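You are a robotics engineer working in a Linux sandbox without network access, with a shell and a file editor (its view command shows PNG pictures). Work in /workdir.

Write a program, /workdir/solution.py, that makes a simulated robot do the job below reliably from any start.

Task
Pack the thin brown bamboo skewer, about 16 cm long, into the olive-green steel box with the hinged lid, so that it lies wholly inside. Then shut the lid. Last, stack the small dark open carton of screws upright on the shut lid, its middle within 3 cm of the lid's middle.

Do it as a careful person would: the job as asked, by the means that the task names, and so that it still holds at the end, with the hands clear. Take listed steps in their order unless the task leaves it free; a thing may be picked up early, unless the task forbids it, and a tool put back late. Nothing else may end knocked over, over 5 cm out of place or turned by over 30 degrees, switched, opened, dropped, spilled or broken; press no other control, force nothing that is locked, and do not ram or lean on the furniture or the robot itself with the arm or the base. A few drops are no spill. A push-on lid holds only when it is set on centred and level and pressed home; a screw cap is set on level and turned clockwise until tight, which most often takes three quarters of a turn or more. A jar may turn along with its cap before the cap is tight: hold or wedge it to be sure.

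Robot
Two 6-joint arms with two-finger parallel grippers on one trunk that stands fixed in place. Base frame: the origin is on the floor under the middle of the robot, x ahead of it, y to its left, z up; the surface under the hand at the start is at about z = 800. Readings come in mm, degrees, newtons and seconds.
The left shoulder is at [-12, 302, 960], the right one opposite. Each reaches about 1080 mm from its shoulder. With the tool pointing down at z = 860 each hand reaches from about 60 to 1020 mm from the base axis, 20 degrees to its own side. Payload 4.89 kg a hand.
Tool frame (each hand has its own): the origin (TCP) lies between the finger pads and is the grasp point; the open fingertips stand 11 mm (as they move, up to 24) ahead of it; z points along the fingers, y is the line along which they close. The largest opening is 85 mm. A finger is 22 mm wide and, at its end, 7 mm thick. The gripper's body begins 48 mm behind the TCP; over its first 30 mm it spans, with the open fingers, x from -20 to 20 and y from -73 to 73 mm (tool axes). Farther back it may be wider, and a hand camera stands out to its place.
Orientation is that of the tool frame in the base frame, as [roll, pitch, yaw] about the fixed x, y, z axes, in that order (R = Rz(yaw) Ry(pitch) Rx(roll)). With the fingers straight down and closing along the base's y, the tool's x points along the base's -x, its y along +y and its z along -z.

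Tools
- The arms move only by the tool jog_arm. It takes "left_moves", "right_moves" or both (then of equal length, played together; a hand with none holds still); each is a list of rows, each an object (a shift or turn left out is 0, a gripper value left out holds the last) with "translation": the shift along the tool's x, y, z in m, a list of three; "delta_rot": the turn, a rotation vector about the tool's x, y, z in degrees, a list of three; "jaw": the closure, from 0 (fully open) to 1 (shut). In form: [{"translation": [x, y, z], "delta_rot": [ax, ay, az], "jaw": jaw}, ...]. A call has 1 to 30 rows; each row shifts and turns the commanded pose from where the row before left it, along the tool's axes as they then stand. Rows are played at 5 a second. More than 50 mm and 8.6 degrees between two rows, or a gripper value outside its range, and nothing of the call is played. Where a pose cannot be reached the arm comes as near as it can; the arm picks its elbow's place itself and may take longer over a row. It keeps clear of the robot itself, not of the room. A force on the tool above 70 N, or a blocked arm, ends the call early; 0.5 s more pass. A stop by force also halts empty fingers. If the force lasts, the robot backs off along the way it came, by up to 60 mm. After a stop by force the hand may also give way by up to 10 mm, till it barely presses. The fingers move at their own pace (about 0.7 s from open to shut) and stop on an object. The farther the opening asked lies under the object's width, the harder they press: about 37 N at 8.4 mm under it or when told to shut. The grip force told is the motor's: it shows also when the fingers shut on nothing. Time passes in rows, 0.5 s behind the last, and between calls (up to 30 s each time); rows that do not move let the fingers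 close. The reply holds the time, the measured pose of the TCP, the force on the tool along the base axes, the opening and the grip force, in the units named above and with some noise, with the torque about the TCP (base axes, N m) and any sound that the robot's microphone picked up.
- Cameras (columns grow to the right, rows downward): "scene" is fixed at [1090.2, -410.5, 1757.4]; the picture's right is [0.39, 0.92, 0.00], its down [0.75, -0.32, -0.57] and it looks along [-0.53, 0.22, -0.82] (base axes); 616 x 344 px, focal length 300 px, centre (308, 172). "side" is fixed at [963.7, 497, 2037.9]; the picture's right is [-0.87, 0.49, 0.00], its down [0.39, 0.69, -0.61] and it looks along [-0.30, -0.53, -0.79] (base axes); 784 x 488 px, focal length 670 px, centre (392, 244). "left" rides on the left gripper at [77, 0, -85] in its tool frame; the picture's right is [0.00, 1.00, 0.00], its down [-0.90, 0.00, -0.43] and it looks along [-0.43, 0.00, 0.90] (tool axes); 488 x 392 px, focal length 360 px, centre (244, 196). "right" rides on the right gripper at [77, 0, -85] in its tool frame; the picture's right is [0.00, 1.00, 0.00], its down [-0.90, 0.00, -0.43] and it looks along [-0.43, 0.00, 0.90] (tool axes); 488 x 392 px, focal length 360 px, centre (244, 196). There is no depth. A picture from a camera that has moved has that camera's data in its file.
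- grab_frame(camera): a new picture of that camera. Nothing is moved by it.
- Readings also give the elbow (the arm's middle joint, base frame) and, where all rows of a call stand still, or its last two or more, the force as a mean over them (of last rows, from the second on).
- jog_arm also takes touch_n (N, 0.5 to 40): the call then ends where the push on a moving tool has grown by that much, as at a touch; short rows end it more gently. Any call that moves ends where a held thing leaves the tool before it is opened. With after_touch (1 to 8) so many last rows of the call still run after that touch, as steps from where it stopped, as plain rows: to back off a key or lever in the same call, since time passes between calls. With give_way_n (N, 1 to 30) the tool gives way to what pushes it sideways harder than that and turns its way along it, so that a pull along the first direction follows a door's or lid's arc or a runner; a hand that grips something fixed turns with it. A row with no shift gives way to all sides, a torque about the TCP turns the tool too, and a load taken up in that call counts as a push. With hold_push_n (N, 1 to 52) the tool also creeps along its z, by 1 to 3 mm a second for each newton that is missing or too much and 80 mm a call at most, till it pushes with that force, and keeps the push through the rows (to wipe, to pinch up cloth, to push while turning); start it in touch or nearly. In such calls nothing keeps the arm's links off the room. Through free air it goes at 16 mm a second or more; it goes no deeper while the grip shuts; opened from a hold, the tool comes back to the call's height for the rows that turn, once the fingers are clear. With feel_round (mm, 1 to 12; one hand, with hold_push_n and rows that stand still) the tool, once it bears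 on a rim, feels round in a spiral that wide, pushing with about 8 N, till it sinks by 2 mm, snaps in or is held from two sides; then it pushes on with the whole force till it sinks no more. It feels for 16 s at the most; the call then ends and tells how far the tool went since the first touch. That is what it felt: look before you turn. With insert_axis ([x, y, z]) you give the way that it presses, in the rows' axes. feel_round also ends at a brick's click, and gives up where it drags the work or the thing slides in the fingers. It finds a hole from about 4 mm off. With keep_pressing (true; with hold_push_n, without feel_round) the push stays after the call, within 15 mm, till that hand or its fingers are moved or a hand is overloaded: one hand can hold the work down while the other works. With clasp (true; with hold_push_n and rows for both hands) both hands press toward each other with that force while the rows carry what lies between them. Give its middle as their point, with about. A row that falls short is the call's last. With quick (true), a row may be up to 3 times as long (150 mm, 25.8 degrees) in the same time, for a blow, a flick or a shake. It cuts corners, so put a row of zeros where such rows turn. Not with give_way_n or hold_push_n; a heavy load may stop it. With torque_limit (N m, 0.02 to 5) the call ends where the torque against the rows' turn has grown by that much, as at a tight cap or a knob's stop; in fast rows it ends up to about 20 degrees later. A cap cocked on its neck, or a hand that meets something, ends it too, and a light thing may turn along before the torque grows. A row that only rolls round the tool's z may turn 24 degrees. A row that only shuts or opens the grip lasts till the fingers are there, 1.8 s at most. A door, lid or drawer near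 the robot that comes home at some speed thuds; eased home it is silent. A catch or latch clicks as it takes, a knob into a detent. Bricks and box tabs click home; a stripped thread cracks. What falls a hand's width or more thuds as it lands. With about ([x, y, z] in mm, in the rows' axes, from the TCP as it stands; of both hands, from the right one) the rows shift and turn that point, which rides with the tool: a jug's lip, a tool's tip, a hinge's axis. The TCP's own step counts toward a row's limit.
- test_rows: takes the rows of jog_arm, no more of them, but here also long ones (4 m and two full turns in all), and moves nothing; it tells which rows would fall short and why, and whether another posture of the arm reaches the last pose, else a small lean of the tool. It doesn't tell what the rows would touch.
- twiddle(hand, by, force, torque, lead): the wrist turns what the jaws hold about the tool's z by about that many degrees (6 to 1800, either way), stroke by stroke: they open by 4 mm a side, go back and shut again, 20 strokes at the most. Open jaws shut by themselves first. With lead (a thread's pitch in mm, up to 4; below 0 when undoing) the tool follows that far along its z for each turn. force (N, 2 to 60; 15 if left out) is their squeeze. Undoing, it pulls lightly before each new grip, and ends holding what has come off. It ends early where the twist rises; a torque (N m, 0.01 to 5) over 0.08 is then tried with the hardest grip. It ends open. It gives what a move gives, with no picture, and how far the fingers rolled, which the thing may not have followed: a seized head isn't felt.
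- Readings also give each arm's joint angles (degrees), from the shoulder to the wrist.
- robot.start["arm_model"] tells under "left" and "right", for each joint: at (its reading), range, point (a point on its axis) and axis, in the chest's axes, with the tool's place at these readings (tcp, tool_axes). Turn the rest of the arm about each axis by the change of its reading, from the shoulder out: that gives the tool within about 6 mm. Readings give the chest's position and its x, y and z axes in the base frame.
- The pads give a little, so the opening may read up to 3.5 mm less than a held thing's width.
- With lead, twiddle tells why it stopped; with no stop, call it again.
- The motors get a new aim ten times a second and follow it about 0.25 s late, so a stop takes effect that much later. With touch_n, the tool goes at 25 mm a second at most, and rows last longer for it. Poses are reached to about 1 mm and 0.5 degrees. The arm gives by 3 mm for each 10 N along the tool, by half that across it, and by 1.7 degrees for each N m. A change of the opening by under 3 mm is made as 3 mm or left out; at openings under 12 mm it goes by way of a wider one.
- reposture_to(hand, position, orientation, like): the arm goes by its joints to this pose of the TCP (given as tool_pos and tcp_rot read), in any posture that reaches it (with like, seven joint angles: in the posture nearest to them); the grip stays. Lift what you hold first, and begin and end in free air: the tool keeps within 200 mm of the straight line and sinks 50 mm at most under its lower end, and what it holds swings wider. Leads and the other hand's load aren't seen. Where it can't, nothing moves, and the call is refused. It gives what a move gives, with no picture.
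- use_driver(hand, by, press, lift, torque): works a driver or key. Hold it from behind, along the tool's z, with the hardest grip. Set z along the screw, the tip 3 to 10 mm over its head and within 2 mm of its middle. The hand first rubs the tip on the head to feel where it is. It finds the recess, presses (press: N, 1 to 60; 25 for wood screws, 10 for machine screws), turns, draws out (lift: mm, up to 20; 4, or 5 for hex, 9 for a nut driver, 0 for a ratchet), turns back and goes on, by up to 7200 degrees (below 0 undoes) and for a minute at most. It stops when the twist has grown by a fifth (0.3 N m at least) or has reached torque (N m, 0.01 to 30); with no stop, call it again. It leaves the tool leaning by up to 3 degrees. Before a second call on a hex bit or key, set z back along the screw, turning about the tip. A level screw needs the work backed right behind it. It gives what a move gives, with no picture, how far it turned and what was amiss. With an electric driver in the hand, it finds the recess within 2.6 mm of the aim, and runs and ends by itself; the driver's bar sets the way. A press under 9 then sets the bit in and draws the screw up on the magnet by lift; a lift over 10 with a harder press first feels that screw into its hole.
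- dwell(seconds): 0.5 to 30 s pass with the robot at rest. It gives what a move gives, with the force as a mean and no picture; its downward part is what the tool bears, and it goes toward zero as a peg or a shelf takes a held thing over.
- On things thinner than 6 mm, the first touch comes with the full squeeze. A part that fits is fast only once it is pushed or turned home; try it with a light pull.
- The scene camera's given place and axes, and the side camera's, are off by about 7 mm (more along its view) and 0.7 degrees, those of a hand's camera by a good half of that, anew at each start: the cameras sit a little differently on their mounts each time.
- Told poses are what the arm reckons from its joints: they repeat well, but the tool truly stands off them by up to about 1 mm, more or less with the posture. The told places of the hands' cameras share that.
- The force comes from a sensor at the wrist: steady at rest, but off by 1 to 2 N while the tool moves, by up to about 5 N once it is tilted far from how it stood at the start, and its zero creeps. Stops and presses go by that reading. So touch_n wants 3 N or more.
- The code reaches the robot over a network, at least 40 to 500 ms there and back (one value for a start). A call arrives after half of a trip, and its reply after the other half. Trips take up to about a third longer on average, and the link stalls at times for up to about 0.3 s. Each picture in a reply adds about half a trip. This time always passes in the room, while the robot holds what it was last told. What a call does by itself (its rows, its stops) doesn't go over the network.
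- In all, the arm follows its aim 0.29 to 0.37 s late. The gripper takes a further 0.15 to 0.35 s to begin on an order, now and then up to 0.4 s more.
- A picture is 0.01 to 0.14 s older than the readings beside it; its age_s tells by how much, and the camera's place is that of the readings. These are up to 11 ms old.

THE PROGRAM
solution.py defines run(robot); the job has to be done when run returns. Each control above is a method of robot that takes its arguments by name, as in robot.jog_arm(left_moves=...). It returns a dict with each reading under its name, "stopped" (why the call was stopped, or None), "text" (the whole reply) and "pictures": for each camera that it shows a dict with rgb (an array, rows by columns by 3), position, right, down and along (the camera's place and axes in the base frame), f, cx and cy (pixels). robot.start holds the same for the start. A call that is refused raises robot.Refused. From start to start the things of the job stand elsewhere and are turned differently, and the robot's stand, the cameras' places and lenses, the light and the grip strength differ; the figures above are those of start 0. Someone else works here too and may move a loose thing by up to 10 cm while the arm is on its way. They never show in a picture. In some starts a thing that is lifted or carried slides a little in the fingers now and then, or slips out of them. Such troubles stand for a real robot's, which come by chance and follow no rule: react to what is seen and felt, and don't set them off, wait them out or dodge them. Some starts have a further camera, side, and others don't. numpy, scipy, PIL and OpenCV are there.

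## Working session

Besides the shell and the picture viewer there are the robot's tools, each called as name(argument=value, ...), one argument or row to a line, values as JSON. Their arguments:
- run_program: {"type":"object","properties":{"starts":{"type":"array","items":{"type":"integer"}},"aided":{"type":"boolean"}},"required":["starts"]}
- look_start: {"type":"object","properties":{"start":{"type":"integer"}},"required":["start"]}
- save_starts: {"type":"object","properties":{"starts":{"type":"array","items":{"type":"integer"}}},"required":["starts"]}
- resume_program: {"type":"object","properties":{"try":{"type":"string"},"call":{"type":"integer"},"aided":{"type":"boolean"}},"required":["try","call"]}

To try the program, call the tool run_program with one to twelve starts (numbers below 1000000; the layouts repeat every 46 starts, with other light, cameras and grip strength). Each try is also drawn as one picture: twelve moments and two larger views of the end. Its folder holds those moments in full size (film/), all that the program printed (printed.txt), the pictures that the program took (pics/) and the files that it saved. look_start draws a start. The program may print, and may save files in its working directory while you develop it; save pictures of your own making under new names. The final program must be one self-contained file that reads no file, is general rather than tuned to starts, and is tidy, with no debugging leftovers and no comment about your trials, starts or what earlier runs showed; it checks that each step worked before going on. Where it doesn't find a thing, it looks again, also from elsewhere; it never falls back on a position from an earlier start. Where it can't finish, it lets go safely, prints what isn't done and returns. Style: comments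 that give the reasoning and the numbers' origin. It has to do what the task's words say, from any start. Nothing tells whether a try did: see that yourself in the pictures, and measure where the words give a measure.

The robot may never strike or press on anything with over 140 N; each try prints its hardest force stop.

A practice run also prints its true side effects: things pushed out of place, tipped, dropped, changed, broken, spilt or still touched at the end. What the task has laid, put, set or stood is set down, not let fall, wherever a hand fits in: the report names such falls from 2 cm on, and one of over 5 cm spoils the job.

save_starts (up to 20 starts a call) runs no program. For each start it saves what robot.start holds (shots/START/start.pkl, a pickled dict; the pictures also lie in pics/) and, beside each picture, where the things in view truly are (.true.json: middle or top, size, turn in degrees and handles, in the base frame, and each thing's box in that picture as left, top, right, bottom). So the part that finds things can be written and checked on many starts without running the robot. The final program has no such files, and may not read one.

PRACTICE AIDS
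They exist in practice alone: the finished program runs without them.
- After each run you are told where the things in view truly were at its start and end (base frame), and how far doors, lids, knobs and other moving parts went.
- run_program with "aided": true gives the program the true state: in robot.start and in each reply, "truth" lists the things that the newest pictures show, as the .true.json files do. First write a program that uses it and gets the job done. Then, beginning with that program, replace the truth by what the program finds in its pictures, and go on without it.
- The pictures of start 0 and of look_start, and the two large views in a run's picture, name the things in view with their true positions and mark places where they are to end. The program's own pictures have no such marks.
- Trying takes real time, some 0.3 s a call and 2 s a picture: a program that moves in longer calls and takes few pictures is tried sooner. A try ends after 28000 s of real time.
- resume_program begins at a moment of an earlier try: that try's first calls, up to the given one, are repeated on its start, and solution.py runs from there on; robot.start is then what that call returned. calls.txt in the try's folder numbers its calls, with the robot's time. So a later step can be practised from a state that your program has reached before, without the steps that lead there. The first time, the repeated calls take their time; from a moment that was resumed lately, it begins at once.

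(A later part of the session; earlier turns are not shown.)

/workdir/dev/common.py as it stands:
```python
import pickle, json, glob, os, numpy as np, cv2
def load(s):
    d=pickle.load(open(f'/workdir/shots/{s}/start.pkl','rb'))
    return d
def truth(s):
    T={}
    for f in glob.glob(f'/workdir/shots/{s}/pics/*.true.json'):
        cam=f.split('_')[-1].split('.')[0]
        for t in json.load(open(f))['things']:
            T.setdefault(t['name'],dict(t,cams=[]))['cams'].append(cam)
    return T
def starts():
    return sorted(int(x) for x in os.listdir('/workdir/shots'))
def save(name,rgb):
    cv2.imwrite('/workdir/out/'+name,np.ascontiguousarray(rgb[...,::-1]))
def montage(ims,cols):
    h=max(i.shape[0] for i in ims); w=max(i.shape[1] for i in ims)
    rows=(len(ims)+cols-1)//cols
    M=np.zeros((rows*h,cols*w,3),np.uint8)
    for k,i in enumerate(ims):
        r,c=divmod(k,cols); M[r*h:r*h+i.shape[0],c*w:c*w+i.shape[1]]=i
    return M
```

View /workdir/out/m_scene0.png

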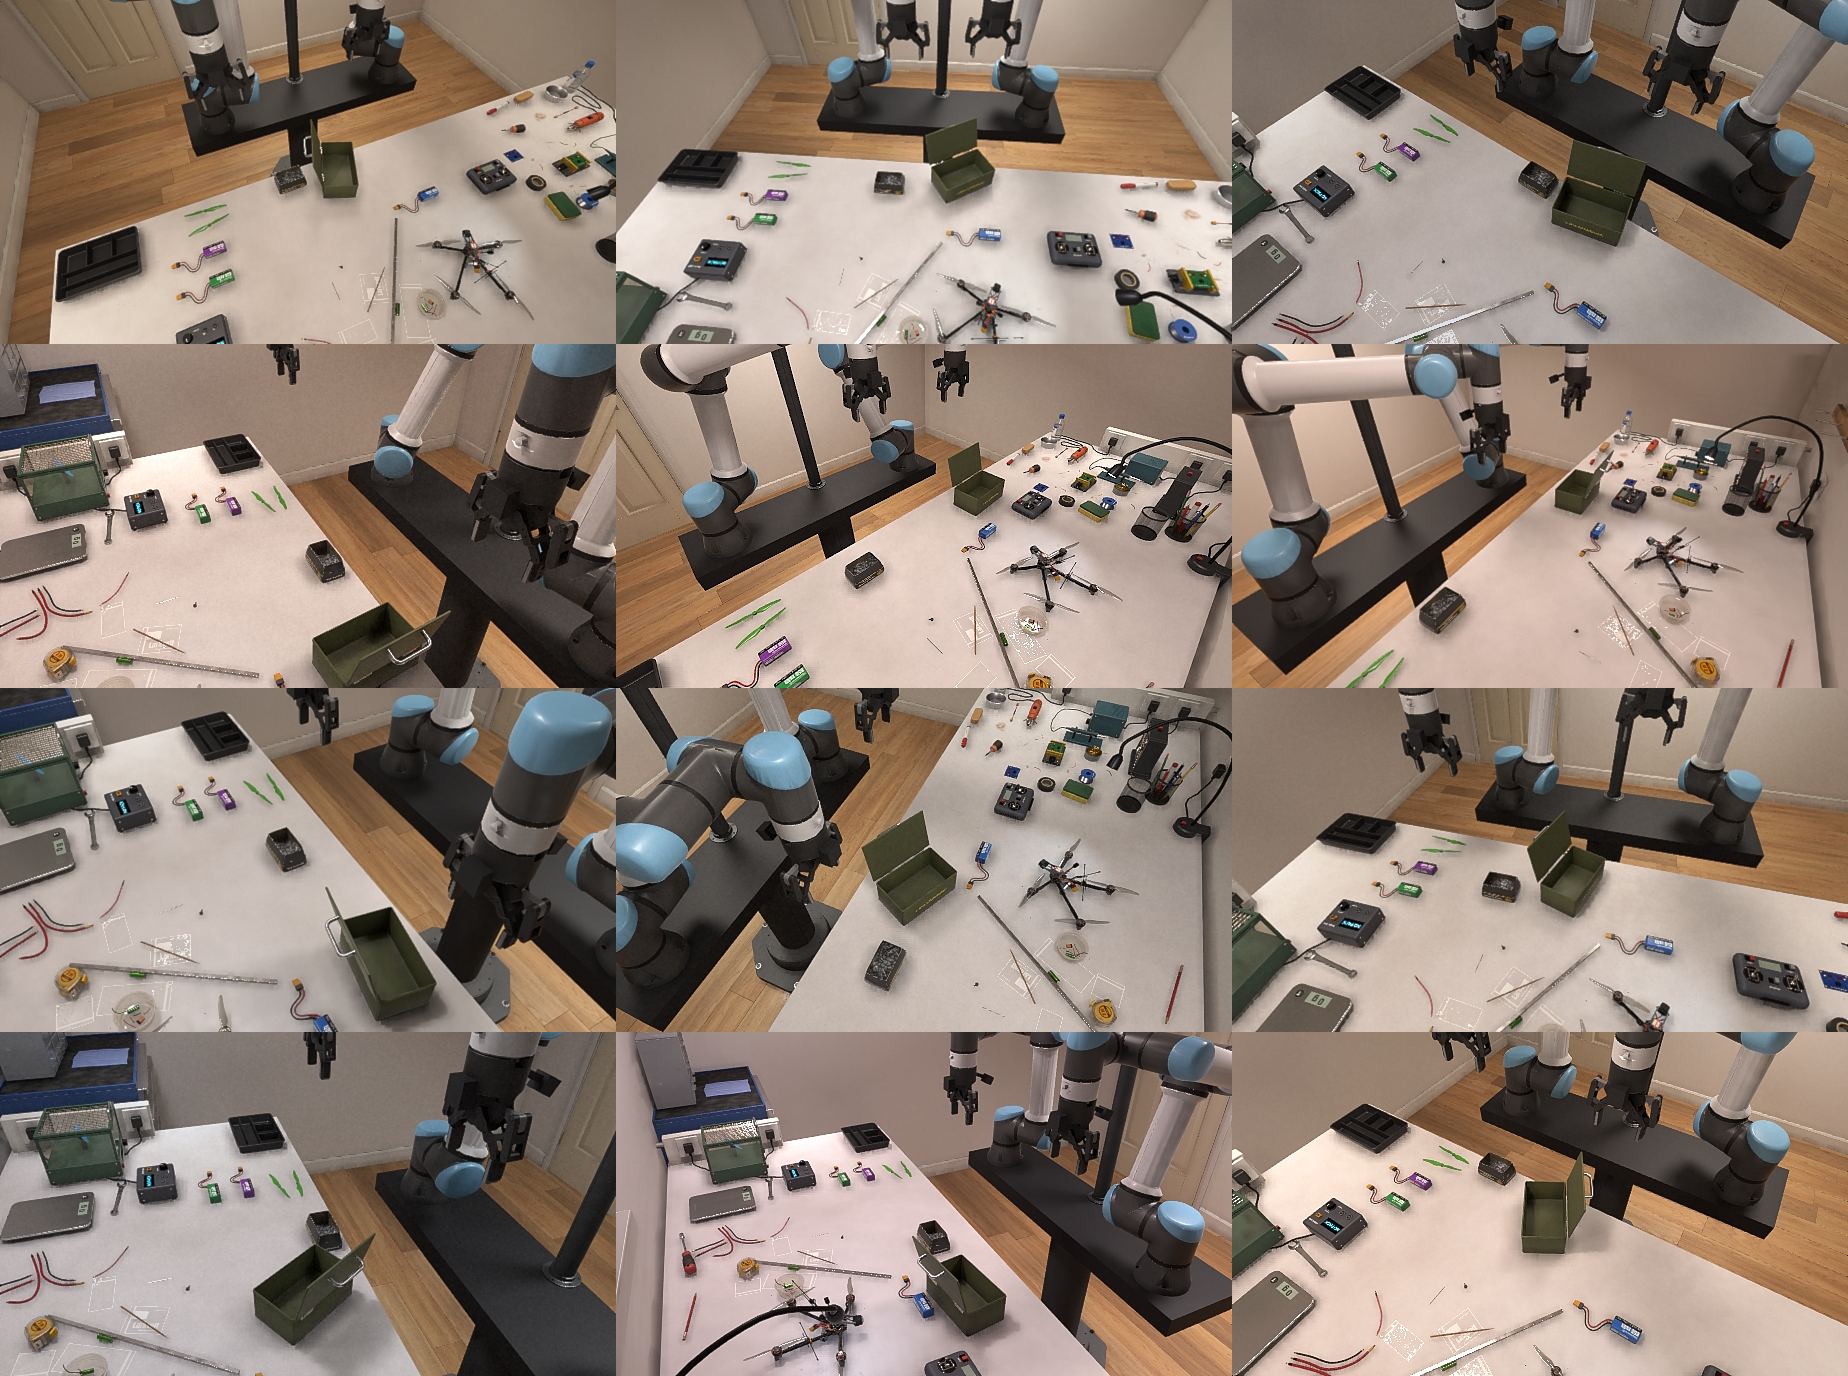

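View /workdir/out/m_hand0.png

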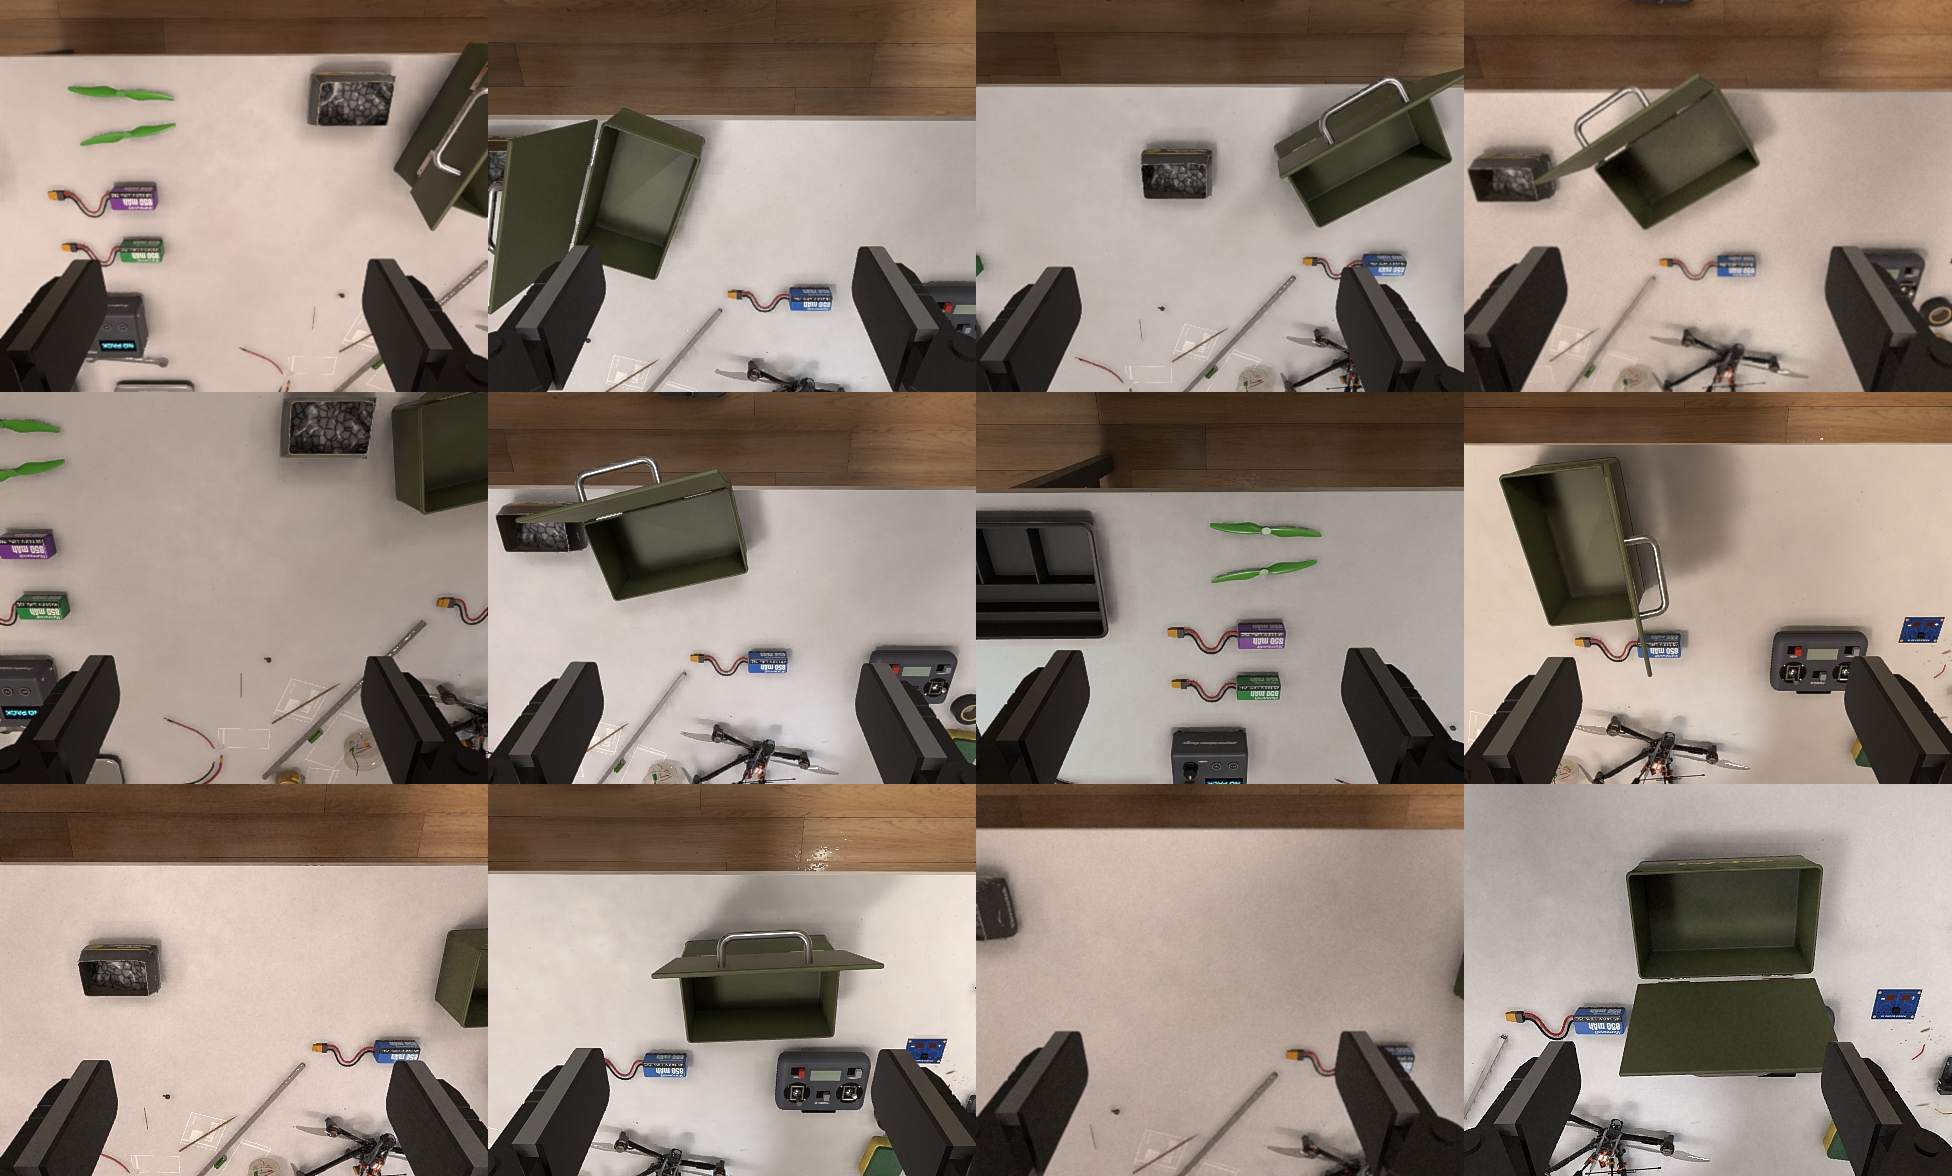

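save_starts(
  starts=[20,21,22,23,24,25,26,27,28,29,30,31,32,33,34,35,36,37,38,39],
)

```text
shots/20: start.pkl, pics/000_scene.true.json, pics/000_right.true.json, pics/000_left.true.json, pics/000_side.true.json
shots/21: start.pkl, pics/000_scene.true.json, pics/000_right.true.json, pics/000_left.true.json, pics/000_side.true.json
shots/22: start.pkl, pics/000_scene.true.json, pics/000_right.true.json, pics/000_left.true.json, pics/000_side.true.json
shots/23: start.pkl, pics/000_scene.true.json, pics/000_right.true.json, pics/000_left.true.json, pics/000_side.true.json
shots/24: start.pkl, pics/000_scene.true.json, pics/000_right.true.json, pics/000_left.true.json, pics/000_side.true.json
shots/25: start.pkl, pics/000_scene.true.json, pics/000_right.true.json, pics/000_left.true.json, pics/000_side.true.json
shots/26: start.pkl, pics/000_scene.true.json, pics/000_right.true.json, pics/000_left.true.json, pics/000_side.true.json
shots/27: start.pkl, pics/000_scene.true.json, pics/000_right.true.json, pics/000_left.true.json, pics/000_side.true.json
shots/28: start.pkl, pics/000_scene.true.json, pics/000_right.true.json, pics/000_left.true.json, pics/000_side.true.json
shots/29: start.pkl, pics/000_scene.true.json, pics/000_right.true.json, pics/000_left.true.json, pics/000_side.true.json
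shots/30: start.pkl, pics/000_scene.true.json, pics/000_right.true.json, pics/000_left.true.json, pics/000_side.true.json
shots/31: start.pkl, pics/000_scene.true.json, pics/000_right.true.json, pics/000_left.true.json, pics/000_side.true.json
shots/32: start.pkl, pics/000_scene.true.json, pics/000_right.true.json, pics/000_left.true.json, pics/000_side.true.json
shots/33: start.pkl, pics/000_scene.true.json, pics/000_right.true.json, pics/000_left.true.json, pics/000_side.true.json
shots/34: start.pkl, pics/000_scene.true.json, pics/000_right.true.json, pics/000_left.true.json, pics/000_side.true.json
shots/35: start.pkl, pics/000_scene.true.json, pics/000_right.true.json, pics/000_left.true.json, pics/000_side.true.json
shots/36: start.pkl, pics/000_scene.true.json, pics/000_right.true.json, pics/000_left.true.json, pics/000_side.true.json
shots/37: start.pkl, pics/000_scene.true.json, pics/000_right.true.json, pics/000_left.true.json, pics/000_side.true.json
shots/38: start.pkl, pics/000_scene.true.json, pics/000_right.true.json, pics/000_left.true.json, pics/000_side.true.json
shots/39: start.pkl, pics/000_scene.true.json, pics/000_right.true.json, pics/000_left.true.json, pics/000_side.true.json
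```

save_starts(
  starts=[40,41,42,43,44,45,46,47,48,49,50,51,1000,1001,1002,1003,1004,1005,1006,1007],
)

```text
shots/40: start.pkl, pics/000_scene.true.json, pics/000_right.true.json, pics/000_left.true.json, pics/000_side.true.json
shots/41: start.pkl, pics/000_scene.true.json, pics/000_right.true.json, pics/000_left.true.json, pics/000_side.true.json
shots/42: start.pkl, pics/000_scene.true.json, pics/000_right.true.json, pics/000_left.true.json, pics/000_side.true.json
shots/43: start.pkl, pics/000_scene.true.json, pics/000_right.true.json, pics/000_left.true.json, pics/000_side.true.json
shots/44: start.pkl, pics/000_scene.true.json, pics/000_right.true.json, pics/000_left.true.json, pics/000_side.true.json
shots/45: start.pkl, pics/000_scene.true.json, pics/000_right.true.json, pics/000_left.true.json, pics/000_side.true.json
shots/46: start.pkl, pics/000_scene.true.json, pics/000_right.true.json, pics/000_left.true.json, pics/000_side.true.json
shots/47: start.pkl, pics/000_scene.true.json, pics/000_right.true.json, pics/000_left.true.json, pics/000_side.true.json
shots/48: start.pkl, pics/000_scene.true.json, pics/000_right.true.json, pics/000_left.true.json, pics/000_side.true.json
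shots/49: start.pkl, pics/000_scene.true.json, pics/000_right.true.json, pics/000_left.true.json, pics/000_side.true.json
shots/50: start.pkl, pics/000_scene.true.json, pics/000_right.true.json, pics/000_left.true.json, pics/000_side.true.json
shots/51: start.pkl, pics/000_scene.true.json, pics/000_right.true.json, pics/000_left.true.json, pics/000_side.true.json
shots/1000: start.pkl, pics/000_scene.true.json, pics/000_right.true.json, pics/000_left.true.json, pics/000_side.true.json
shots/1001: start.pkl, pics/000_scene.true.json, pics/000_right.true.json, pics/000_left.true.json, pics/000_side.true.json
shots/1002: start.pkl, pics/000_scene.true.json, pics/000_right.true.json, pics/000_left.true.json, pics/000_side.true.json
shots/1003: start.pkl, pics/000_scene.true.json, pics/000_right.true.json, pics/000_left.true.json, pics/000_side.true.json
shots/1004: start.pkl, pics/000_scene.true.json, pics/000_right.true.json, pics/000_left.true.json, pics/000_side.true.json
shots/1005: start.pkl, pics/000_scene.true.json, pics/000_right.true.json, pics/000_left.true.json, pics/000_side.true.json
shots/1006: start.pkl, pics/000_scene.true.json, pics/000_right.true.json, pics/000_left.true.json, pics/000_side.true.json
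shots/1007: start.pkl, pics/000_scene.true.json, pics/000_right.true.json, pics/000_left.true.json, pics/000_side.true.json
```

```bash
cd /workdir/dev; python3 -c "
from common import *
for s in starts():
    d=load(s);T=truth(s)
    sk=T.get('long bamboo skewer');b=T['steel battery box'];c=T['box of wood screws'];l=T['battery box lid']
    f=lambda t:'%4d %4d %4d'%(*t['centre'][:2],t['yaw'])
    p=np.array(sk['centre'][:2])
    print(s,''.join(k[1] for k in d['pictures']),'|',f(sk),'|',f(b),int(l['now']),'|',f(c),'| L %d R %d'%(np.hypot(*(p-[60,420])),np.hypot(*(p-[60,-420]))),'bR %d'%np.hypot(*(np.array(b['centre'][:2])-[60,-420])),'cL %d'%np.hypot(*(np.array(c['centre'][:2])-[60,420])), int(sk['foot_top_z'][0]),int(d['chest position'][2]+.5))
"
```

```text
0 ciei |  946 -134  -51 |  526  -63  159 105 |  487 -240  -90 | L 1044 R 931 bR 587 cL 786 800 960
1 ciei |  896 -134  -51 |  466  106  122 105 |  508 -159  -90 | L 1002 R 883 bR 664 cL 732 800 960
2 ciei |  896 -134  -51 |  445   48  103 105 |  434 -147  -90 | L 1002 R 883 bR 606 cL 679 800 960
3 ciei |  946  -34  -51 |  550  212    6 105 |  494  -94  -90 | L 995 R 966 bR 799 cL 672 800 960
4 ciei |  896  -34  -51 |  527  446   93 105 |  530 -146  -90 | L 951 R 920 bR 983 cL 735 800 960
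5 ciei |  846  -34  -51 |  472  473  -88 105 |  415 -244  -90 | L 907 R 875 bR 983 cL 752 800 960
6 ciei |  946  -84  -51 |  561  180 -100 105 |  584 -231  -90 | L 1019 R 947 bR 781 cL 835 800 960
7 ciei |  946  -84  -51 |  601   36   64 105 |  618 -205  -90 | L 1019 R 947 bR 707 cL 837 800 960
8 ciei |  846 -134  -51 |  489  -66  163 105 |  560 -280  -90 | L 961 R 836 bR 556 cL 860 800 960
9 ciei |  896 -134  -51 |  548  -85   31 105 |  435 -291  -90 | L 1002 R 883 bR 591 cL 803 800 960
10 ciei |  946  -84  -51 |  630  281  -83 105 |  589   -5  -90 | L 1019 R 947 bR 903 cL 678 800 960
11 ciei |  896  -34  -51 |  517  -33   30 105 |  421 -277  -90 | L 951 R 920 bR 598 cL 784 800 960
12 ciei |  846 -134  -51 |  491   32 -179 105 |  446 -270  -90 | L 961 R 836 bR 624 cL 790 800 960
13 ciei |  896  -84  -51 |  507  412  -90 105 |  596 -146  -90 | L 976 R 900 bR 944 cL 779 800 960
14 ciei |  846  -84  -51 |  499  196  121 105 |  441 -302  -90 | L 933 R 854 bR 756 cL 816 800 960
15 ciei |  946  -34  -51 |  509    4  -11 105 |  670 -139  -90 | L 995 R 966 bR 617 cL 827 800 960
16 ciei |  846  -34  -51 |  471   19   93 105 |  435 -193  -90 | L 907 R 875 bR 601 cL 718 800 960
17 ciei |  896  -84  -51 |  437   85  -85 105 |  464 -100  -90 | L 976 R 900 bR 630 cL 658 800 960
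18 ciei |  846  -84  -51 |  423  328 -134 105 |  503 -346  -90 | L 933 R 854 bR 831 cL 884 800 960
19 ciei |  946 -134  -51 |  533  334   66 105 |  628   42  -90 | L 1044 R 931 bR 890 cL 682 800 960
20 ciei |  946  -84  -51 |  635  -91 -118 105 |  631 -304  -90 | L 1019 R 947 bR 662 cL 922 800 960
21 ciei |  946  -34  -51 |  569  176   88 105 |  515 -263  -90 | L 995 R 966 bR 783 cL 820 800 960
22 ciei |  896  -34  -51 |  491  230  -74 105 |  491 -143  -90 | L 951 R 920 bR 779 cL 709 800 960
23 ciei |  896 -134  -51 |  486  340   14 105 |  451 -102  -90 | L 1002 R 883 bR 871 cL 652 800 960
24 ciei |  896  -34  -51 |  560   40   13 105 |  414 -209  -90 | L 951 R 920 bR 679 cL 721 800 960
25 ciei |  896 -134  -51 |  508   37   87 105 |  501 -289  -90 | L 1002 R 883 bR 639 cL 834 800 960
26 ciei |  846  -34  -51 |  460  185  122 105 |  441 -219  -90 | L 907 R 875 bR 725 cL 743 800 960
27 ciei |  946 -134  -51 |  531  433  128 105 |  661 -182  -90 | L 1044 R 931 bR 974 cL 850 800 960
28 ciei |  896  -34  -51 |  570  123  -81 105 |  446   81  -90 | L 951 R 920 bR 744 cL 513 800 960
29 ciei |  896  -84  -51 |  514  222   57 105 |  439 -316  -90 | L 976 R 900 bR 786 cL 827 800 960
30 ciei |  896  -34  -51 |  527  434  -10 105 |  495  -47  -90 | L 951 R 920 bR 973 cL 638 800 960
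31 ciei |  846  -84  -51 |  460   68 -103 105 |  404 -175  -90 | L 933 R 854 bR 630 cL 687 800 960
32 ciei |  846  -34  -51 |  438  441  -51 105 |  426 -155  -90 | L 907 R 875 bR 940 cL 681 800 960
33 ciei |  946 -134  -51 |  580  169  -68 105 |  616 -258  -90 | L 1044 R 931 bR 785 cL 876 800 960
34 ciei |  846  -84  -51 |  492   63   90 105 |  459 -241  -90 | L 933 R 854 bR 648 cL 772 800 960
35 ciei |  896  -84  -51 |  550   49 -177 105 |  579 -213  -90 | L 976 R 900 bR 678 cL 818 800 960
36 ciei |  896  -84  -51 |  505   56  161 105 |  475 -207  -90 | L 976 R 900 bR 651 cL 751 800 960
37 ciei |  846 -134  -51 |  464  172 -151 105 |  375    1  -90 | L 961 R 836 bR 716 cL 524 800 960
38 ciei |  896  -84  -51 |  544   97   49 105 |  607 -363  -90 | L 976 R 900 bR 708 cL 955 800 960
39 ciei |  846  -34  -51 |  485  169  -93 105 |  412  -43  -90 | L 907 R 875 bR 726 cL 581 800 960
40 ciei |  846  -84  -51 |  507  491   88 105 |  535   83  -90 | L 933 R 854 bR 1014 cL 582 800 960
41 ciei |  846  -84  -51 |  400   48  -84 105 |  460 -357  -90 | L 933 R 854 bR 578 cL 873 800 960
42 ciei |  946  -84  -51 |  610  320  -79 105 |  514 -113  -90 | L 1019 R 947 bR 922 cL 700 800 960
43 ciei |  896 -134  -51 |  441  111   91 105 |  561   73  -90 | L 1002 R 883 bR 653 cL 609 800 960
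44 ciei |  946  -84  -51 |  611 -122 -103 105 |  506 -361  -90 | L 1019 R 947 bR 626 cL 899 800 960
45 ciei |  846  -84  -51 |  476  387  -87 105 |  363 -209  -90 | L 933 R 854 bR 907 cL 698 800 960
46 ciei |  946 -134  -51 |  526  -63  159 105 |  487 -240  -90 | L 1044 R 931 bR 587 cL 786 800 960
47 ciei |  896 -134  -51 |  466  106  122 105 |  508 -159  -90 | L 1002 R 883 bR 664 cL 732 800 960
48 ciei |  896 -134  -51 |  445   48  103 105 |  434 -147  -90 | L 1002 R 883 bR 606 cL 679 800 960
49 ciei |  946  -34  -51 |  550  212    6 105 |  494  -94  -90 | L 995 R 966 bR 799 cL 672 800 960
50 ciei |  896  -34  -51 |  527  446   93 105 |  530 -146  -90 | L 951 R 920 bR 983 cL 735 800 960
51 ciei |  846  -34  -51 |  472  473  -88 105 |  415 -244  -90 | L 907 R 875 bR 983 cL 752 800 960
1000 ciei |  846  -84  -51 |  492   63   90 105 |  459 -241  -90 | L 933 R 854 bR 648 cL 772 800 960
1001 ciei |  896  -84  -51 |  550   49 -177 105 |  579 -213  -90 | L 976 R 900 bR 678 cL 818 800 960
1002 ciei |  896  -84  -51 |  505   56  161 105 |  475 -207  -90 | L 976 R 900 bR 651 cL 751 800 960
1003 ciei |  846 -134  -51 |  464  172 -151 105 |  375    1  -90 | L 961 R 836 bR 716 cL 524 800 960
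1004 ciei |  896  -84  -51 |  544   97   49 105 |  607 -363  -90 | L 976 R 900 bR 708 cL 955 800 960
1005 ciei |  846  -34  -51 |  485  169  -93 105 |  412  -43  -90 | L 907 R 875 bR 726 cL 581 800 960
1006 ciei |  846  -84  -51 |  507  491   88 105 |  535   83  -90 | L 933 R 854 bR 1014 cL 582 800 960
1007 ciei |  846  -84  -51 |  400   48  -84 105 |  460 -357  -90 | L 933 R 854 bR 578 cL 873 800 960
```

```bash
cd /workdir/dev; cat >> common.py <<'EOF'
def proj(p,X):
    X=np.asarray(X,float)-p['position']
    z=X@p['along']
    return np.stack([p['cx']+p['f']*(X@p['right'])/z,p['cy']+p['f']*(X@p['down'])/z],-1)
def crop(p,X,r,size=400):
    u,v=proj(p,X); d=(np.asarray(X)-p['position'])@p['along']; h=r*p['f']/d
    s=size/(2*h)
    M=np.array([[s,0,size/2-u*s],[0,s,size/2-v*s]])
    return cv2.warpAffine(p['rgb'],M,(size,size),flags=cv2.INTER_CUBIC)
EOF
python3 -c "
from common import *
ims=[]
for s,c in [(2,'right'),(1,'right'),(2,'side'),(5,'scene'),(6,'scene'),(3,'scene'),(7,'right'),(13,'side')]:
    ims.append(crop(load(s)['pictures'][c],truth(s)['box of wood screws']['centre'],90))
for s,c in [(2,'left'),(3,'side'),(6,'scene'),(6,'left')]:
    ims.append(crop(load(s)['pictures'][c],np.array(truth(s)['steel battery box']['centre'])+[0,0,60],190))
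save('z.png',montage(ims,4))
"
```

```text
(no output)
```

View /workdir/out/z.png

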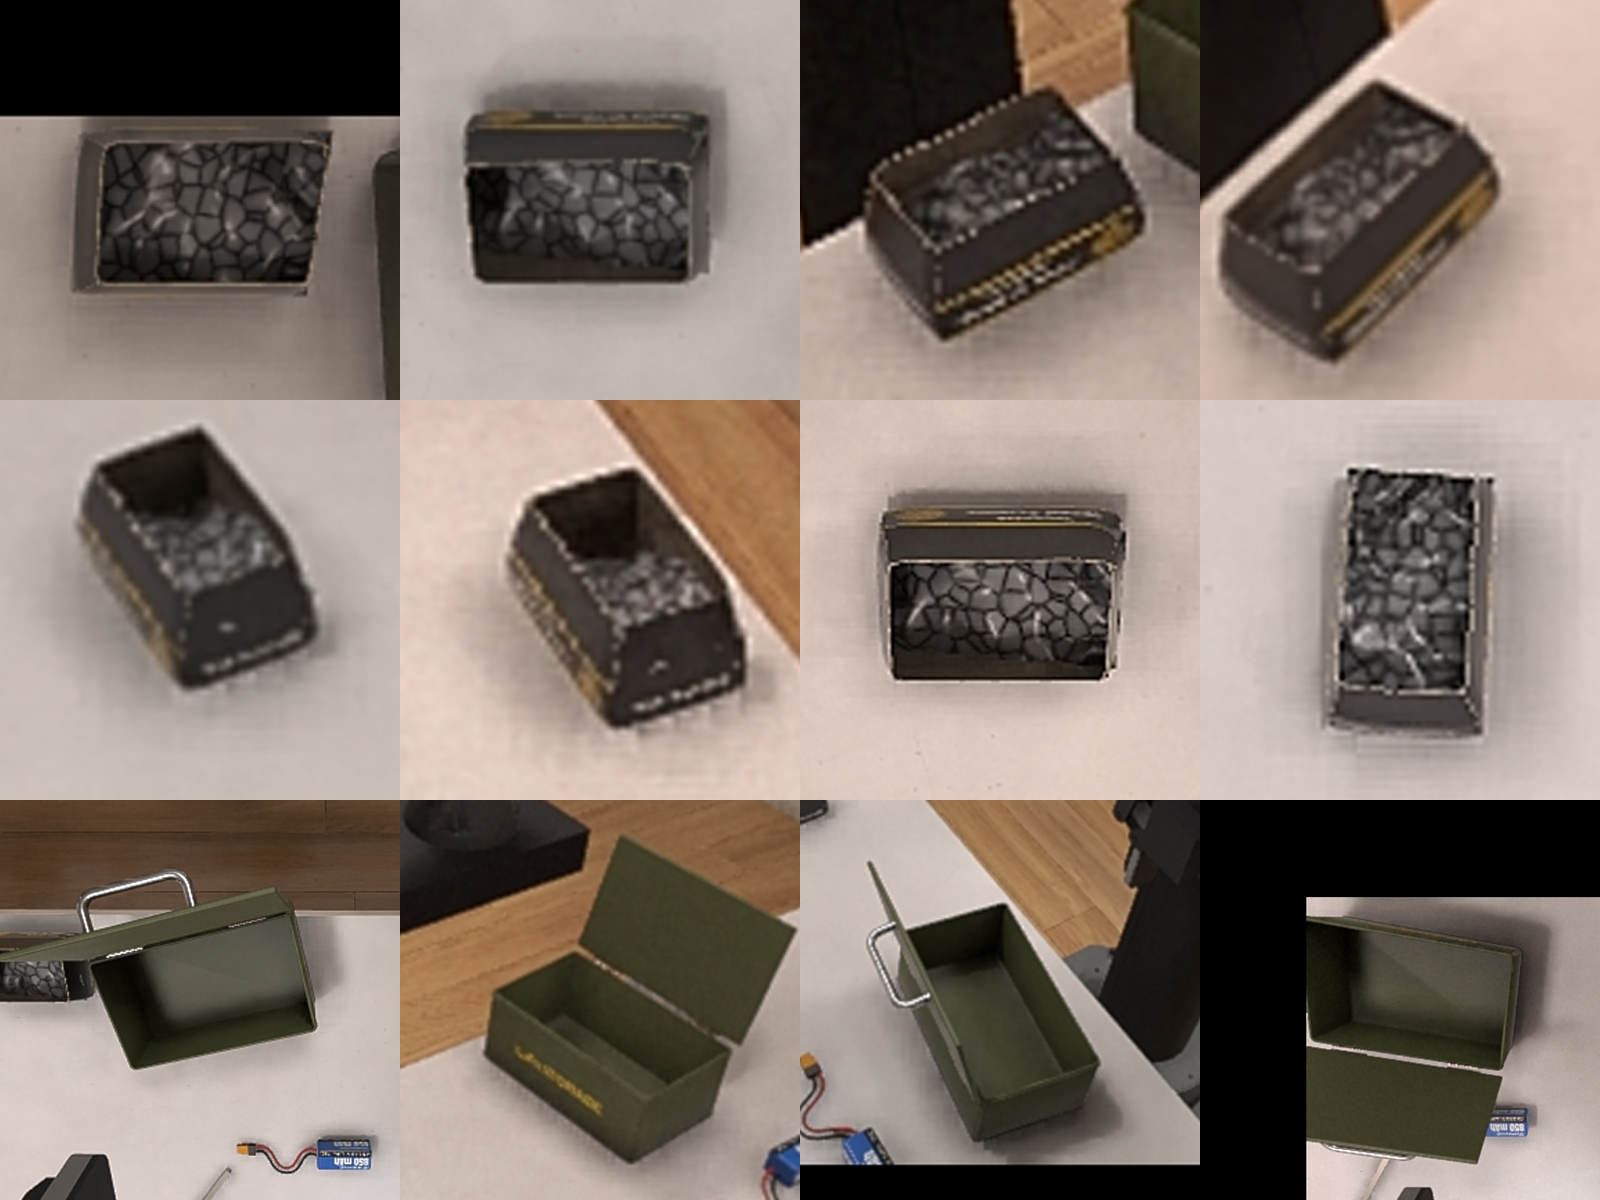

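```bash
cd /workdir/dev; cat > kin.py <<'EOF'
import numpy as np
from scipy.spatial.transform import Rotation as Rot
Z=np.array([0,0,1.])
def rot(axis,deg):
    a=np.radians(deg); x,y,z=axis
    K=np.array([[0,-z,y],[z,0,-x],[-y,x,0]])
    return np.eye(3)+np.sin(a)*K+(1-np.cos(a))*K@K
def unit(v): return np.asarray(v,float)/np.linalg.norm(v)
class Arm:
    def __init__(s,start,side):
        m=start['arm_model'][side]; A=np.array(start['chest axes']).T; o=np.array(start['chest position'])
        s.idx=[i for i,r in enumerate(m['range']) if r[1]>r[0]]
        s.at=np.array(m['at'])[s.idx]; s.rng=np.array(m['range'])[s.idx]
        s.pt=np.array(m['point'])[s.idx]@A.T+o; s.ax=np.array([unit(A@m['axis'][i]) for i in s.idx])
        s.tcp=A@m['tcp']+o; s.R=Rot.from_matrix(A@np.array(m['tool_axes']).T).as_matrix()
    def fk(s,q):
        R=np.eye(3);t=np.zeros(3);P=[];W=[]
        for p,a,d in zip(s.pt,s.ax,q-s.at):
            P.append(R@p+t);W.append(R@a)
            r=rot(a,d); t=t+R@(p-r@p); R=R@r
        return R@s.tcp+t,R@s.R,np.array(P),np.array(W)
    def ik(s,p,R,q):
        q=q.copy()
        for it in range(40):
            p0,R0,P,W=s.fk(q)
            e=np.r_[p-p0,200*Rot.from_matrix(R@R0.T).as_rotvec()]
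            if np.abs(e).max()<.2: return q
            J=np.c_[np.cross(W,p0-P),200*W].T
            d=np.degrees(J.T@np.linalg.solve(J@J.T+50*np.eye(6),e))
            q+=d*min(1,30/np.abs(d).max()); q[2]=max(q[2],2)
        return None
    def spheres(s,q):
        p,R,P,W=s.fk(q)
        n=W[1]; sg=np.sign((P[1]-P[0])@n); 
        e1=P[2]+n*((P[1]-P[2])@n); w3=P[5]-100*R[:,2]
        segs=[(P[1],e1,52),(e1,P[2],58),(P[2],P[3],42),(P[3],P[4],44),(P[4],w3,44),(w3,p-85*R[:,2],44),(p+R@[77,0,-85],p+R@[60,0,-100],28)]
        C=[];r=[]
        for a,b,rad in segs:
            k=int(np.linalg.norm(b-a)/15)+2
            C.append(np.linspace(a,b,k)); r+= [rad]*k
        return np.vstack(C),np.array(r)
def boxdist(C,c,R,h):
    d=np.abs((C-c)@R)-h
    return np.linalg.norm(np.maximum(d,0),axis=1)+np.minimum(d.max(1),0)
def obstacles(x,y,yaw,ang=105):
    R=rot(Z,yaw); o=np.array([x,y,800.])
    L=R@rot([1,0,0],-ang)
    piv=o+R@[0,63,86]
    return [(o+[0,0,43],R,np.array([100,60,43])),(piv+L@[0,-64,2],L,np.array([102,64,3])),(piv+L@[0,-103,18],L,np.array([45,5,18]))]
EOF
cat > feas.py <<'EOF'
from common import *
from kin import *
for s in range(46):
    d=load(s);T=truth(s)
    sk=T['long bamboo skewer'];b=T['steel battery box']
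    obs=obstacles(*b['centre'][:2],b['yaw'])
    out=[]
    for side in('right','left'):
        A=Arm(d,side); best=None
        u=rot(Z,sk['yaw'])[:,0]
        for pitch in (0,10,15,20,25,30,35,40):
          for off in (0,-20,-40):
            for roll in (0,-4,4):
                x=-u; R=np.c_[x,np.cross(-Z,x),-Z]; R=R@rot([0,1,0],-pitch)@rot([1,0,0],roll)
                tip=np.array(sk['centre'])+off*u; tip[2]=800+11*np.sin(np.radians(pitch))
                p=tip-24*R[:,2]
                q=A.ik(p,R,A.at)
                if q is None or q[2]<12: continue
                C,r=A.spheres(q)
                cl=min((boxdist(C,*o)-r).min() for o in obs)
                cost=pitch+abs(off)*.3+abs(roll)+max(0,25-cl)*5
                if best is None or cost<best[0]: best=(round(cost),pitch,off,roll,round(q[2]),round(cl))
          if best and best[0]<pitch+5: break
        out.append(best)
    print(s,out)
EOF
time python3 feas.py
```

```text
0 [(4, 0, 0, -4, 15, 35), (35, 35, 0, 0, 19, 121)]
1 [(0, 0, 0, 0, 34, 164), (31, 25, -20, 0, 37, 31)]
2 [(0, 0, 0, 0, 34, 130), (30, 30, 0, 0, 36, 27)]
3 [(44, 40, 0, -4, 14, 128), (26, 20, -20, 0, 29, 27)]
4 [(4, 0, 0, -4, 24, 385), (10, 10, 0, 0, 20, 31)]
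5 [(0, 0, 0, 0, 38, 395), (0, 0, 0, 0, 20, 126)]
6 [(14, 10, 0, -4, 12, 180), (170, 20, -40, 0, 26, -3)]
7 [(14, 10, 0, -4, 12, 119), (30, 20, -20, -4, 18, 26)]
8 [(0, 0, 0, 0, 52, 124), (14, 10, 0, -4, 17, 145)]
9 [(0, 0, 0, 0, 34, 145), (24, 20, 0, -4, 16, 70)]
10 [(14, 10, 0, -4, 12, 233), (187, 15, -40, -4, 17, -6)]
11 [(4, 0, 0, -4, 24, 139), (10, 10, 0, 0, 20, 77)]
12 [(0, 0, 0, 0, 52, 140), (14, 10, 0, -4, 17, 81)]
13 [(0, 0, 0, 0, 25, 394), (15, 15, 0, 0, 17, 67)]
14 [(0, 0, 0, 0, 46, 229), (10, 10, 0, 0, 32, 49)]
15 [(44, 40, 0, -4, 14, 70), (25, 25, 0, 0, 29, 39)]
16 [(0, 0, 0, 0, 38, 104), (4, 0, 0, -4, 25, 36)]
17 [(0, 0, 0, 0, 25, 182), (20, 20, 0, 0, 31, 36)]
18 [(0, 0, 0, 0, 46, 360), (10, 10, 0, 0, 32, 52)]
19 [(4, 0, 0, -4, 15, 425), (42, 30, -40, 0, 33, 30)]
20 [(107, 10, -20, -4, 18, 8), (30, 30, 0, 0, 25, 47)]
21 [(44, 40, 0, -4, 13, 106), (25, 25, 0, 0, 29, 25)]
22 [(4, 0, 0, -4, 24, 248), (15, 15, 0, 0, 33, 29)]
23 [(0, 0, 0, 0, 34, 428), (24, 20, 0, -4, 16, 107)]
24 [(4, 0, 0, -4, 24, 145), (10, 10, 0, 0, 20, 29)]
25 [(0, 0, 0, 0, 34, 142), (26, 20, -20, 0, 27, 25)]
26 [(0, 0, 0, 0, 38, 205), (6, 0, -20, 0, 32, 37)]
27 [(4, 0, 0, -4, 15, 459), (40, 30, -20, -4, 25, 25)]
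28 [(4, 0, 0, -4, 24, 114), (22, 10, -40, 0, 40, 30)]
29 [(0, 0, 0, 0, 25, 322), (20, 20, 0, 0, 31, 33)]
30 [(4, 0, 0, -4, 24, 378), (10, 10, 0, 0, 20, 159)]
31 [(0, 0, 0, 0, 46, 178), (10, 0, -20, -4, 19, 26)]
32 [(0, 0, 0, 0, 38, 421), (0, 0, 0, 0, 20, 152)]
33 [(4, 0, 0, -4, 15, 243), (277, 25, -40, 0, 23, -23)]
34 [(0, 0, 0, 0, 46, 170), (10, 10, 0, 0, 32, 50)]
35 [(0, 0, 0, 0, 25, 111), (15, 15, 0, 0, 17, 74)]
36 [(0, 0, 0, 0, 25, 125), (15, 15, 0, 0, 17, 95)]
37 [(0, 0, 0, 0, 52, 258), (21, 15, -20, 0, 38, 27)]
38 [(0, 0, 0, 0, 25, 222), (20, 20, 0, 0, 31, 25)]
39 [(0, 0, 0, 0, 38, 175), (0, 0, 0, 0, 20, 26)]
40 [(0, 0, 0, 0, 46, 447), (6, 0, -20, 0, 13, 99)]
41 [(0, 0, 0, 0, 46, 198), (6, 0, -20, 0, 13, 37)]
42 [(14, 10, 0, -4, 12, 278), (31, 15, -40, -4, 17, 25)]
43 [(0, 0, 0, 0, 34, 202), (31, 25, -20, 0, 37, 31)]
44 [(100, 10, -40, -4, 22, 10), (29, 25, 0, -4, 17, 36)]
45 [(0, 0, 0, 0, 46, 363), (6, 0, -20, 0, 13, 69)]
real	0m9.494s
user	0m9.234s
sys	0m0.232s
```

```bash
cd /workdir/dev; cat > mot.py <<'EOF'
import pickle
def pose_of(r,side):
    return np.array(r[side+'_tool_pos']),Rot.from_euler('xyz',r[side+'_tcp_rot'],degrees=True).as_matrix()
def down(x):
    x=unit([x[0],x[1],0]); return np.c_[x,np.cross(-Z,x),-Z]
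class Bot:
    def __init__(s,robot):
        s.robot=robot; s.r=robot.start; s.arm={k:Arm(s.r,k) for k in('left','right')} if 'arm_model' in s.r else None; s.n=0
    def q(s,side): return np.array(s.r[side+'_joint angles'])[s.arm[side].idx]
    def pose(s,side): return pose_of(s.r,side)
    def show(s,side,tag):
        r=s.r; print(tag,r['clock'],r[side+'_tool_pos'],r[side+'_tcp_rot'],'F',r[side+'_force'],'T',r[side+'_wrist_torque'],'w',r[side+'_grip_width'],r[side+'_grasp_force'],'stop',r['stopped'],list(r.get('pictures',{})))
    def follow(s,side,poses,jaw=None,**kw):
        p,R=s.pose(side); rows=[]
        for p1,R1 in poses:
            row={'translation':(R.T@(p1-p)/1000).tolist(),'delta_rot':np.degrees(Rot.from_matrix(R.T@R1).as_rotvec()).tolist()}
            if jaw is not None: row['jaw']=jaw
            rows.append(row); p,R=p1,R1
        for i in range(0,len(rows),30):
            s.r=s.robot.jog_arm(**{side+'_moves':rows[i:i+30]},**kw)
            if s.r['stopped']: break
        print('   err',np.round(s.pose(side)[0]-p,1),np.round(np.degrees(Rot.from_matrix(R.T@s.pose(side)[1]).as_rotvec()),1),len(rows))
    def line(s,side,p1,R1=None,step=30,**kw):
        p,R=s.pose(side); R1=R if R1 is None else R1
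        v=Rot.from_matrix(R.T@R1).as_rotvec(); n=int(max(np.linalg.norm(p1-p)/step,np.degrees(np.linalg.norm(v))/6))+1
        s.follow(side,[(p+(p1-p)*t,R@Rot.from_rotvec(v*t).as_matrix()) for t in np.arange(1,n+1)/n],**kw)
    def joint(s,side,p1,R1,**kw):
        A=s.arm[side]; q0=s.q(side); q1=A.ik(np.array(p1,float),R1,q0); q1[5]=(q1[5]+180)%360-180
        print('   q',np.round(q0),np.round(q1))
        n=4
        while True:
            P=[A.fk(q0+(q1-q0)*t)[:2] for t in np.arange(n+1)/n]
            if all(np.linalg.norm(a[0]-b[0])<42 and np.degrees(Rot.from_matrix(a[1].T@b[1]).magnitude())<7.5 for a,b in zip(P,P[1:])): break
            n+=2
        s.follow(side,P[1:],**kw)
    def jaw(s,side,j,n=1):
        s.r=s.robot.jog_arm(**{side+'_moves':[{'jaw':j}]*n})
    def grab(s,cam,tag):
        r=s.robot.grab_frame(camera=cam); s.r=r
        pickle.dump({k:v for k,v in r.items()},open('g%02d_%s_%s.pkl'%(s.n,cam,tag),'wb')); s.n+=1
        return r
def thing(r,name):
    return [t for t in r['truth'] if t['name']==name][0]
EOF
cat > e1.py <<'EOF'
def run(robot):
    B=Bot(robot); S='right'
    sk=thing(robot.start,'long bamboo skewer'); bx=thing(robot.start,'steel battery box')
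    B.joint('left',[300,620,1230],down([-1,-.6])); B.show('left','park'); print(B.r['text'])
    r=B.grab(S,'open'); print(r['text'])
    for j in (.25,.5,.75,.9,1.):
        B.jaw(S,j); B.show(S,'jaw %g'%j); B.grab(S,'jaw%d'%(j*100))
    u=rot(Z,sk['yaw'])[:,0]; R=down(-u); c=np.array(sk['centre'])
    B.joint(S,c+[-100,-30,250],R,jaw=0); B.show(S,'over'); r=B.grab(S,'over')
    B.line(S,c+[0,0,100],R,jaw=.75); B.show(S,'hover'); r=B.grab(S,'hover')
    sk=thing(r,'long bamboo skewer'); print(sk); c=np.array(sk['centre']); R=down(-rot(Z,sk['yaw'])[:,0])
    B.line(S,c+[0,0,35],R); B.show(S,'low'); B.grab(S,'low')
    B.line(S,c+[0,0,10],R,step=1.5,touch_n=4); B.show(S,'touch'); print(B.r['text'])
    B.r=robot.dwell(seconds=.5); B.show(S,'dwell')
    p=B.pose(S)[0]; B.line(S,p+[0,0,1.5],R); B.show(S,'back')
    B.jaw(S,1); B.show(S,'shut'); print(B.r['text'])
    B.line(S,p+[0,0,60],R,step=10); B.show(S,'lift'); r=B.grab(S,'lift'); print(thing(r,'long bamboo skewer'))
    B.line(S,p+[-100,-30,260],R); B.show(S,'up')
    b=np.array(bx['centre']); Rb=down(rot(Z,bx['yaw'])[:,0]); 
    B.joint(S,b+[0,0,260],Rb); B.show(S,'overbox'); r=B.grab(S,'overbox'); print(r['truth'])
    b=np.array(thing(r,'steel battery box')['centre'])
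    B.line(S,b+[0,0,70],Rb); B.show(S,'rim'); r=B.grab(S,'rim')
    B.line(S,b+[0,0,-25],Rb,step=3.3,touch_n=4); B.show(S,'in'); print(B.r['text']); r=B.grab(S,'in'); B.grab('side','in');B.grab('scene','in'); print(r['truth'])
    B.jaw(S,.85); B.show(S,'open')
    B.line(S,b+[0,0,200],Rb,step=15); B.show(S,'out'); r=B.grab(S,'out'); print(r['truth'])
EOF
cat kin.py mot.py e1.py > ../solution.py
```

```text
(no output)
```

run_program(
  starts=[2],
  aided=true,
)

```text
start 2: the program crashed; ended at 13 s after 12 calls; force stops 0; side effects: none; picture: runs/004_start2/film.png
truly, at the start (base frame, mm): long bamboo skewer middle [896.0, -134.0, 802.0], turned -51.0 degrees; steel battery box middle [445.0, 48.0, 842.0], turned 103.0 degrees; battery box lid middle [364.0, 29.0, 949.0], turned to 105.0 degrees (shut 0.0, open 105.0); box of wood screws middle [434.0, -147.0, 826.0], turned -90.0 degrees
truly, at the end (base frame, mm): long bamboo skewer middle [896.0, -134.0, 802.0], turned -51.0 degrees; steel battery box middle [445.0, 48.0, 842.0], turned 103.0 degrees; battery box lid middle [364.0, 29.0, 949.0], turned to 105.0 degrees (shut 0.0, open 105.0); box of wood screws middle [434.0, -147.0, 826.0], turned -90.0 degrees
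truly, parts that move: battery box lid turns from 0 (shut) to 105 (open) degrees: 105 at the start, 105 to 105 on the way, 105 at the end
   q [ 24. -11.  81.  71.  90.  24.] [-65. -26.  97.  71.  90. -34.]
   err [-1.1  0.2  0.2] [-0.1 -0.1  0.1] 16
park 4.0 [298.9, 620.2, 1230.2] [179.9, 0.1, -149.1] F [0.5, -0.2, -0.1] T [0.05, 0.07, 0.0] w 85.2 0.0 stop None []
clock: 4.0
left_tool_pos: [298.9, 620.2, 1230.2]
left_tcp_rot: [179.9, 0.1, -149.1]
left_force: [0.5, -0.2, -0.1]
left_wrist_torque: [0.05, 0.07, 0.0]
left_grip_width: 85.2
left_grasp_force: 0.0
left_joint angles: [-65.4, -26.3, 0.0, 96.8, 70.6, 90.0, -34.5]
left_elbow: [-12.1, 246.0, 1341.0]
right_tool_pos: [502.7, -248.8, 1220.4]
right_tcp_rot: [180.0, 0.1, 179.9]
right_force: [0.2, 0.1, -0.2]
right_wrist_torque: [0.0, 0.03, -0.02]
right_grip_width: 85.2
right_grasp_force: 0.0
right_joint angles: [4.8, -3.9, 0.0, 82.4, 78.5, 90.0, 4.8]
right_elbow: [31.0, -415.0, 1384.2]
left joints allow a turn about the tool's z of: [140.0, -210.0]
chest position: [0.0, -0.0, 959.7]
chest axes: [[1.0, 0.0, 0.0], [0.0, 1.0, 0.0001], [0.0, -0.0001, 1.0]]
taken
jaw 0.25 5.7 [502.8, -248.8, 1220.3] [180.0, 0.0, 179.9] F [0.4, 0.2, -0.2] T [-0.02, 0.06, -0.01] w 64.0 0.1 stop None []
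jaw 0.5 7.5 [502.8, -248.8, 1220.3] [180.0, 0.0, 179.9] F [0.4, 0.0, -0.2] T [0.01, 0.07, -0.02] w 42.0 0.0 stop None []
jaw 0.75 9.3 [502.8, -248.7, 1220.3] [180.0, 0.0, 179.9] F [0.3, 0.1, -0.3] T [0.0, 0.04, -0.01] w 21.2 0.0 stop None []
jaw 0.9 10.8 [502.8, -248.8, 1220.3] [180.0, 0.0, 179.9] F [0.4, -0.1, -0.1] T [0.02, 0.06, 0.0] w 8.5 0.1 stop None []
jaw 1 12.5 [502.8, -248.8, 1220.3] [180.0, 0.0, 179.9] F [0.6, 0.5, -0.5] T [-0.06, 0.09, -0.01] w 0.0 31.7 stop None []
Traceback (most recent call last):
  File "solution.py", line 101, in run
    B.joint(S,c+[-100,-30,250],R,jaw=0); B.show(S,'over'); r=B.grab(S,'over')
    ~~~~~~~^^^^^^^^^^^^^^^^^^^^^^^^^^^^
  File "solution.py", line 77, in joint
    A=s.arm[side]; q0=s.q(side); q1=A.ik(np.array(p1,float),R1,q0); q1[5]=(q1[5]+180)%360-180
                      ~~~^^^^^^
  File "solution.py", line 58, in q
    def q(s,side): return np.array(s.r[side+'_joint angles'])[s.arm[side].idx]
                                   ~~~^^^^^^^^^^^^^^^^^^^^^^
KeyError: 'right_joint angles'
```

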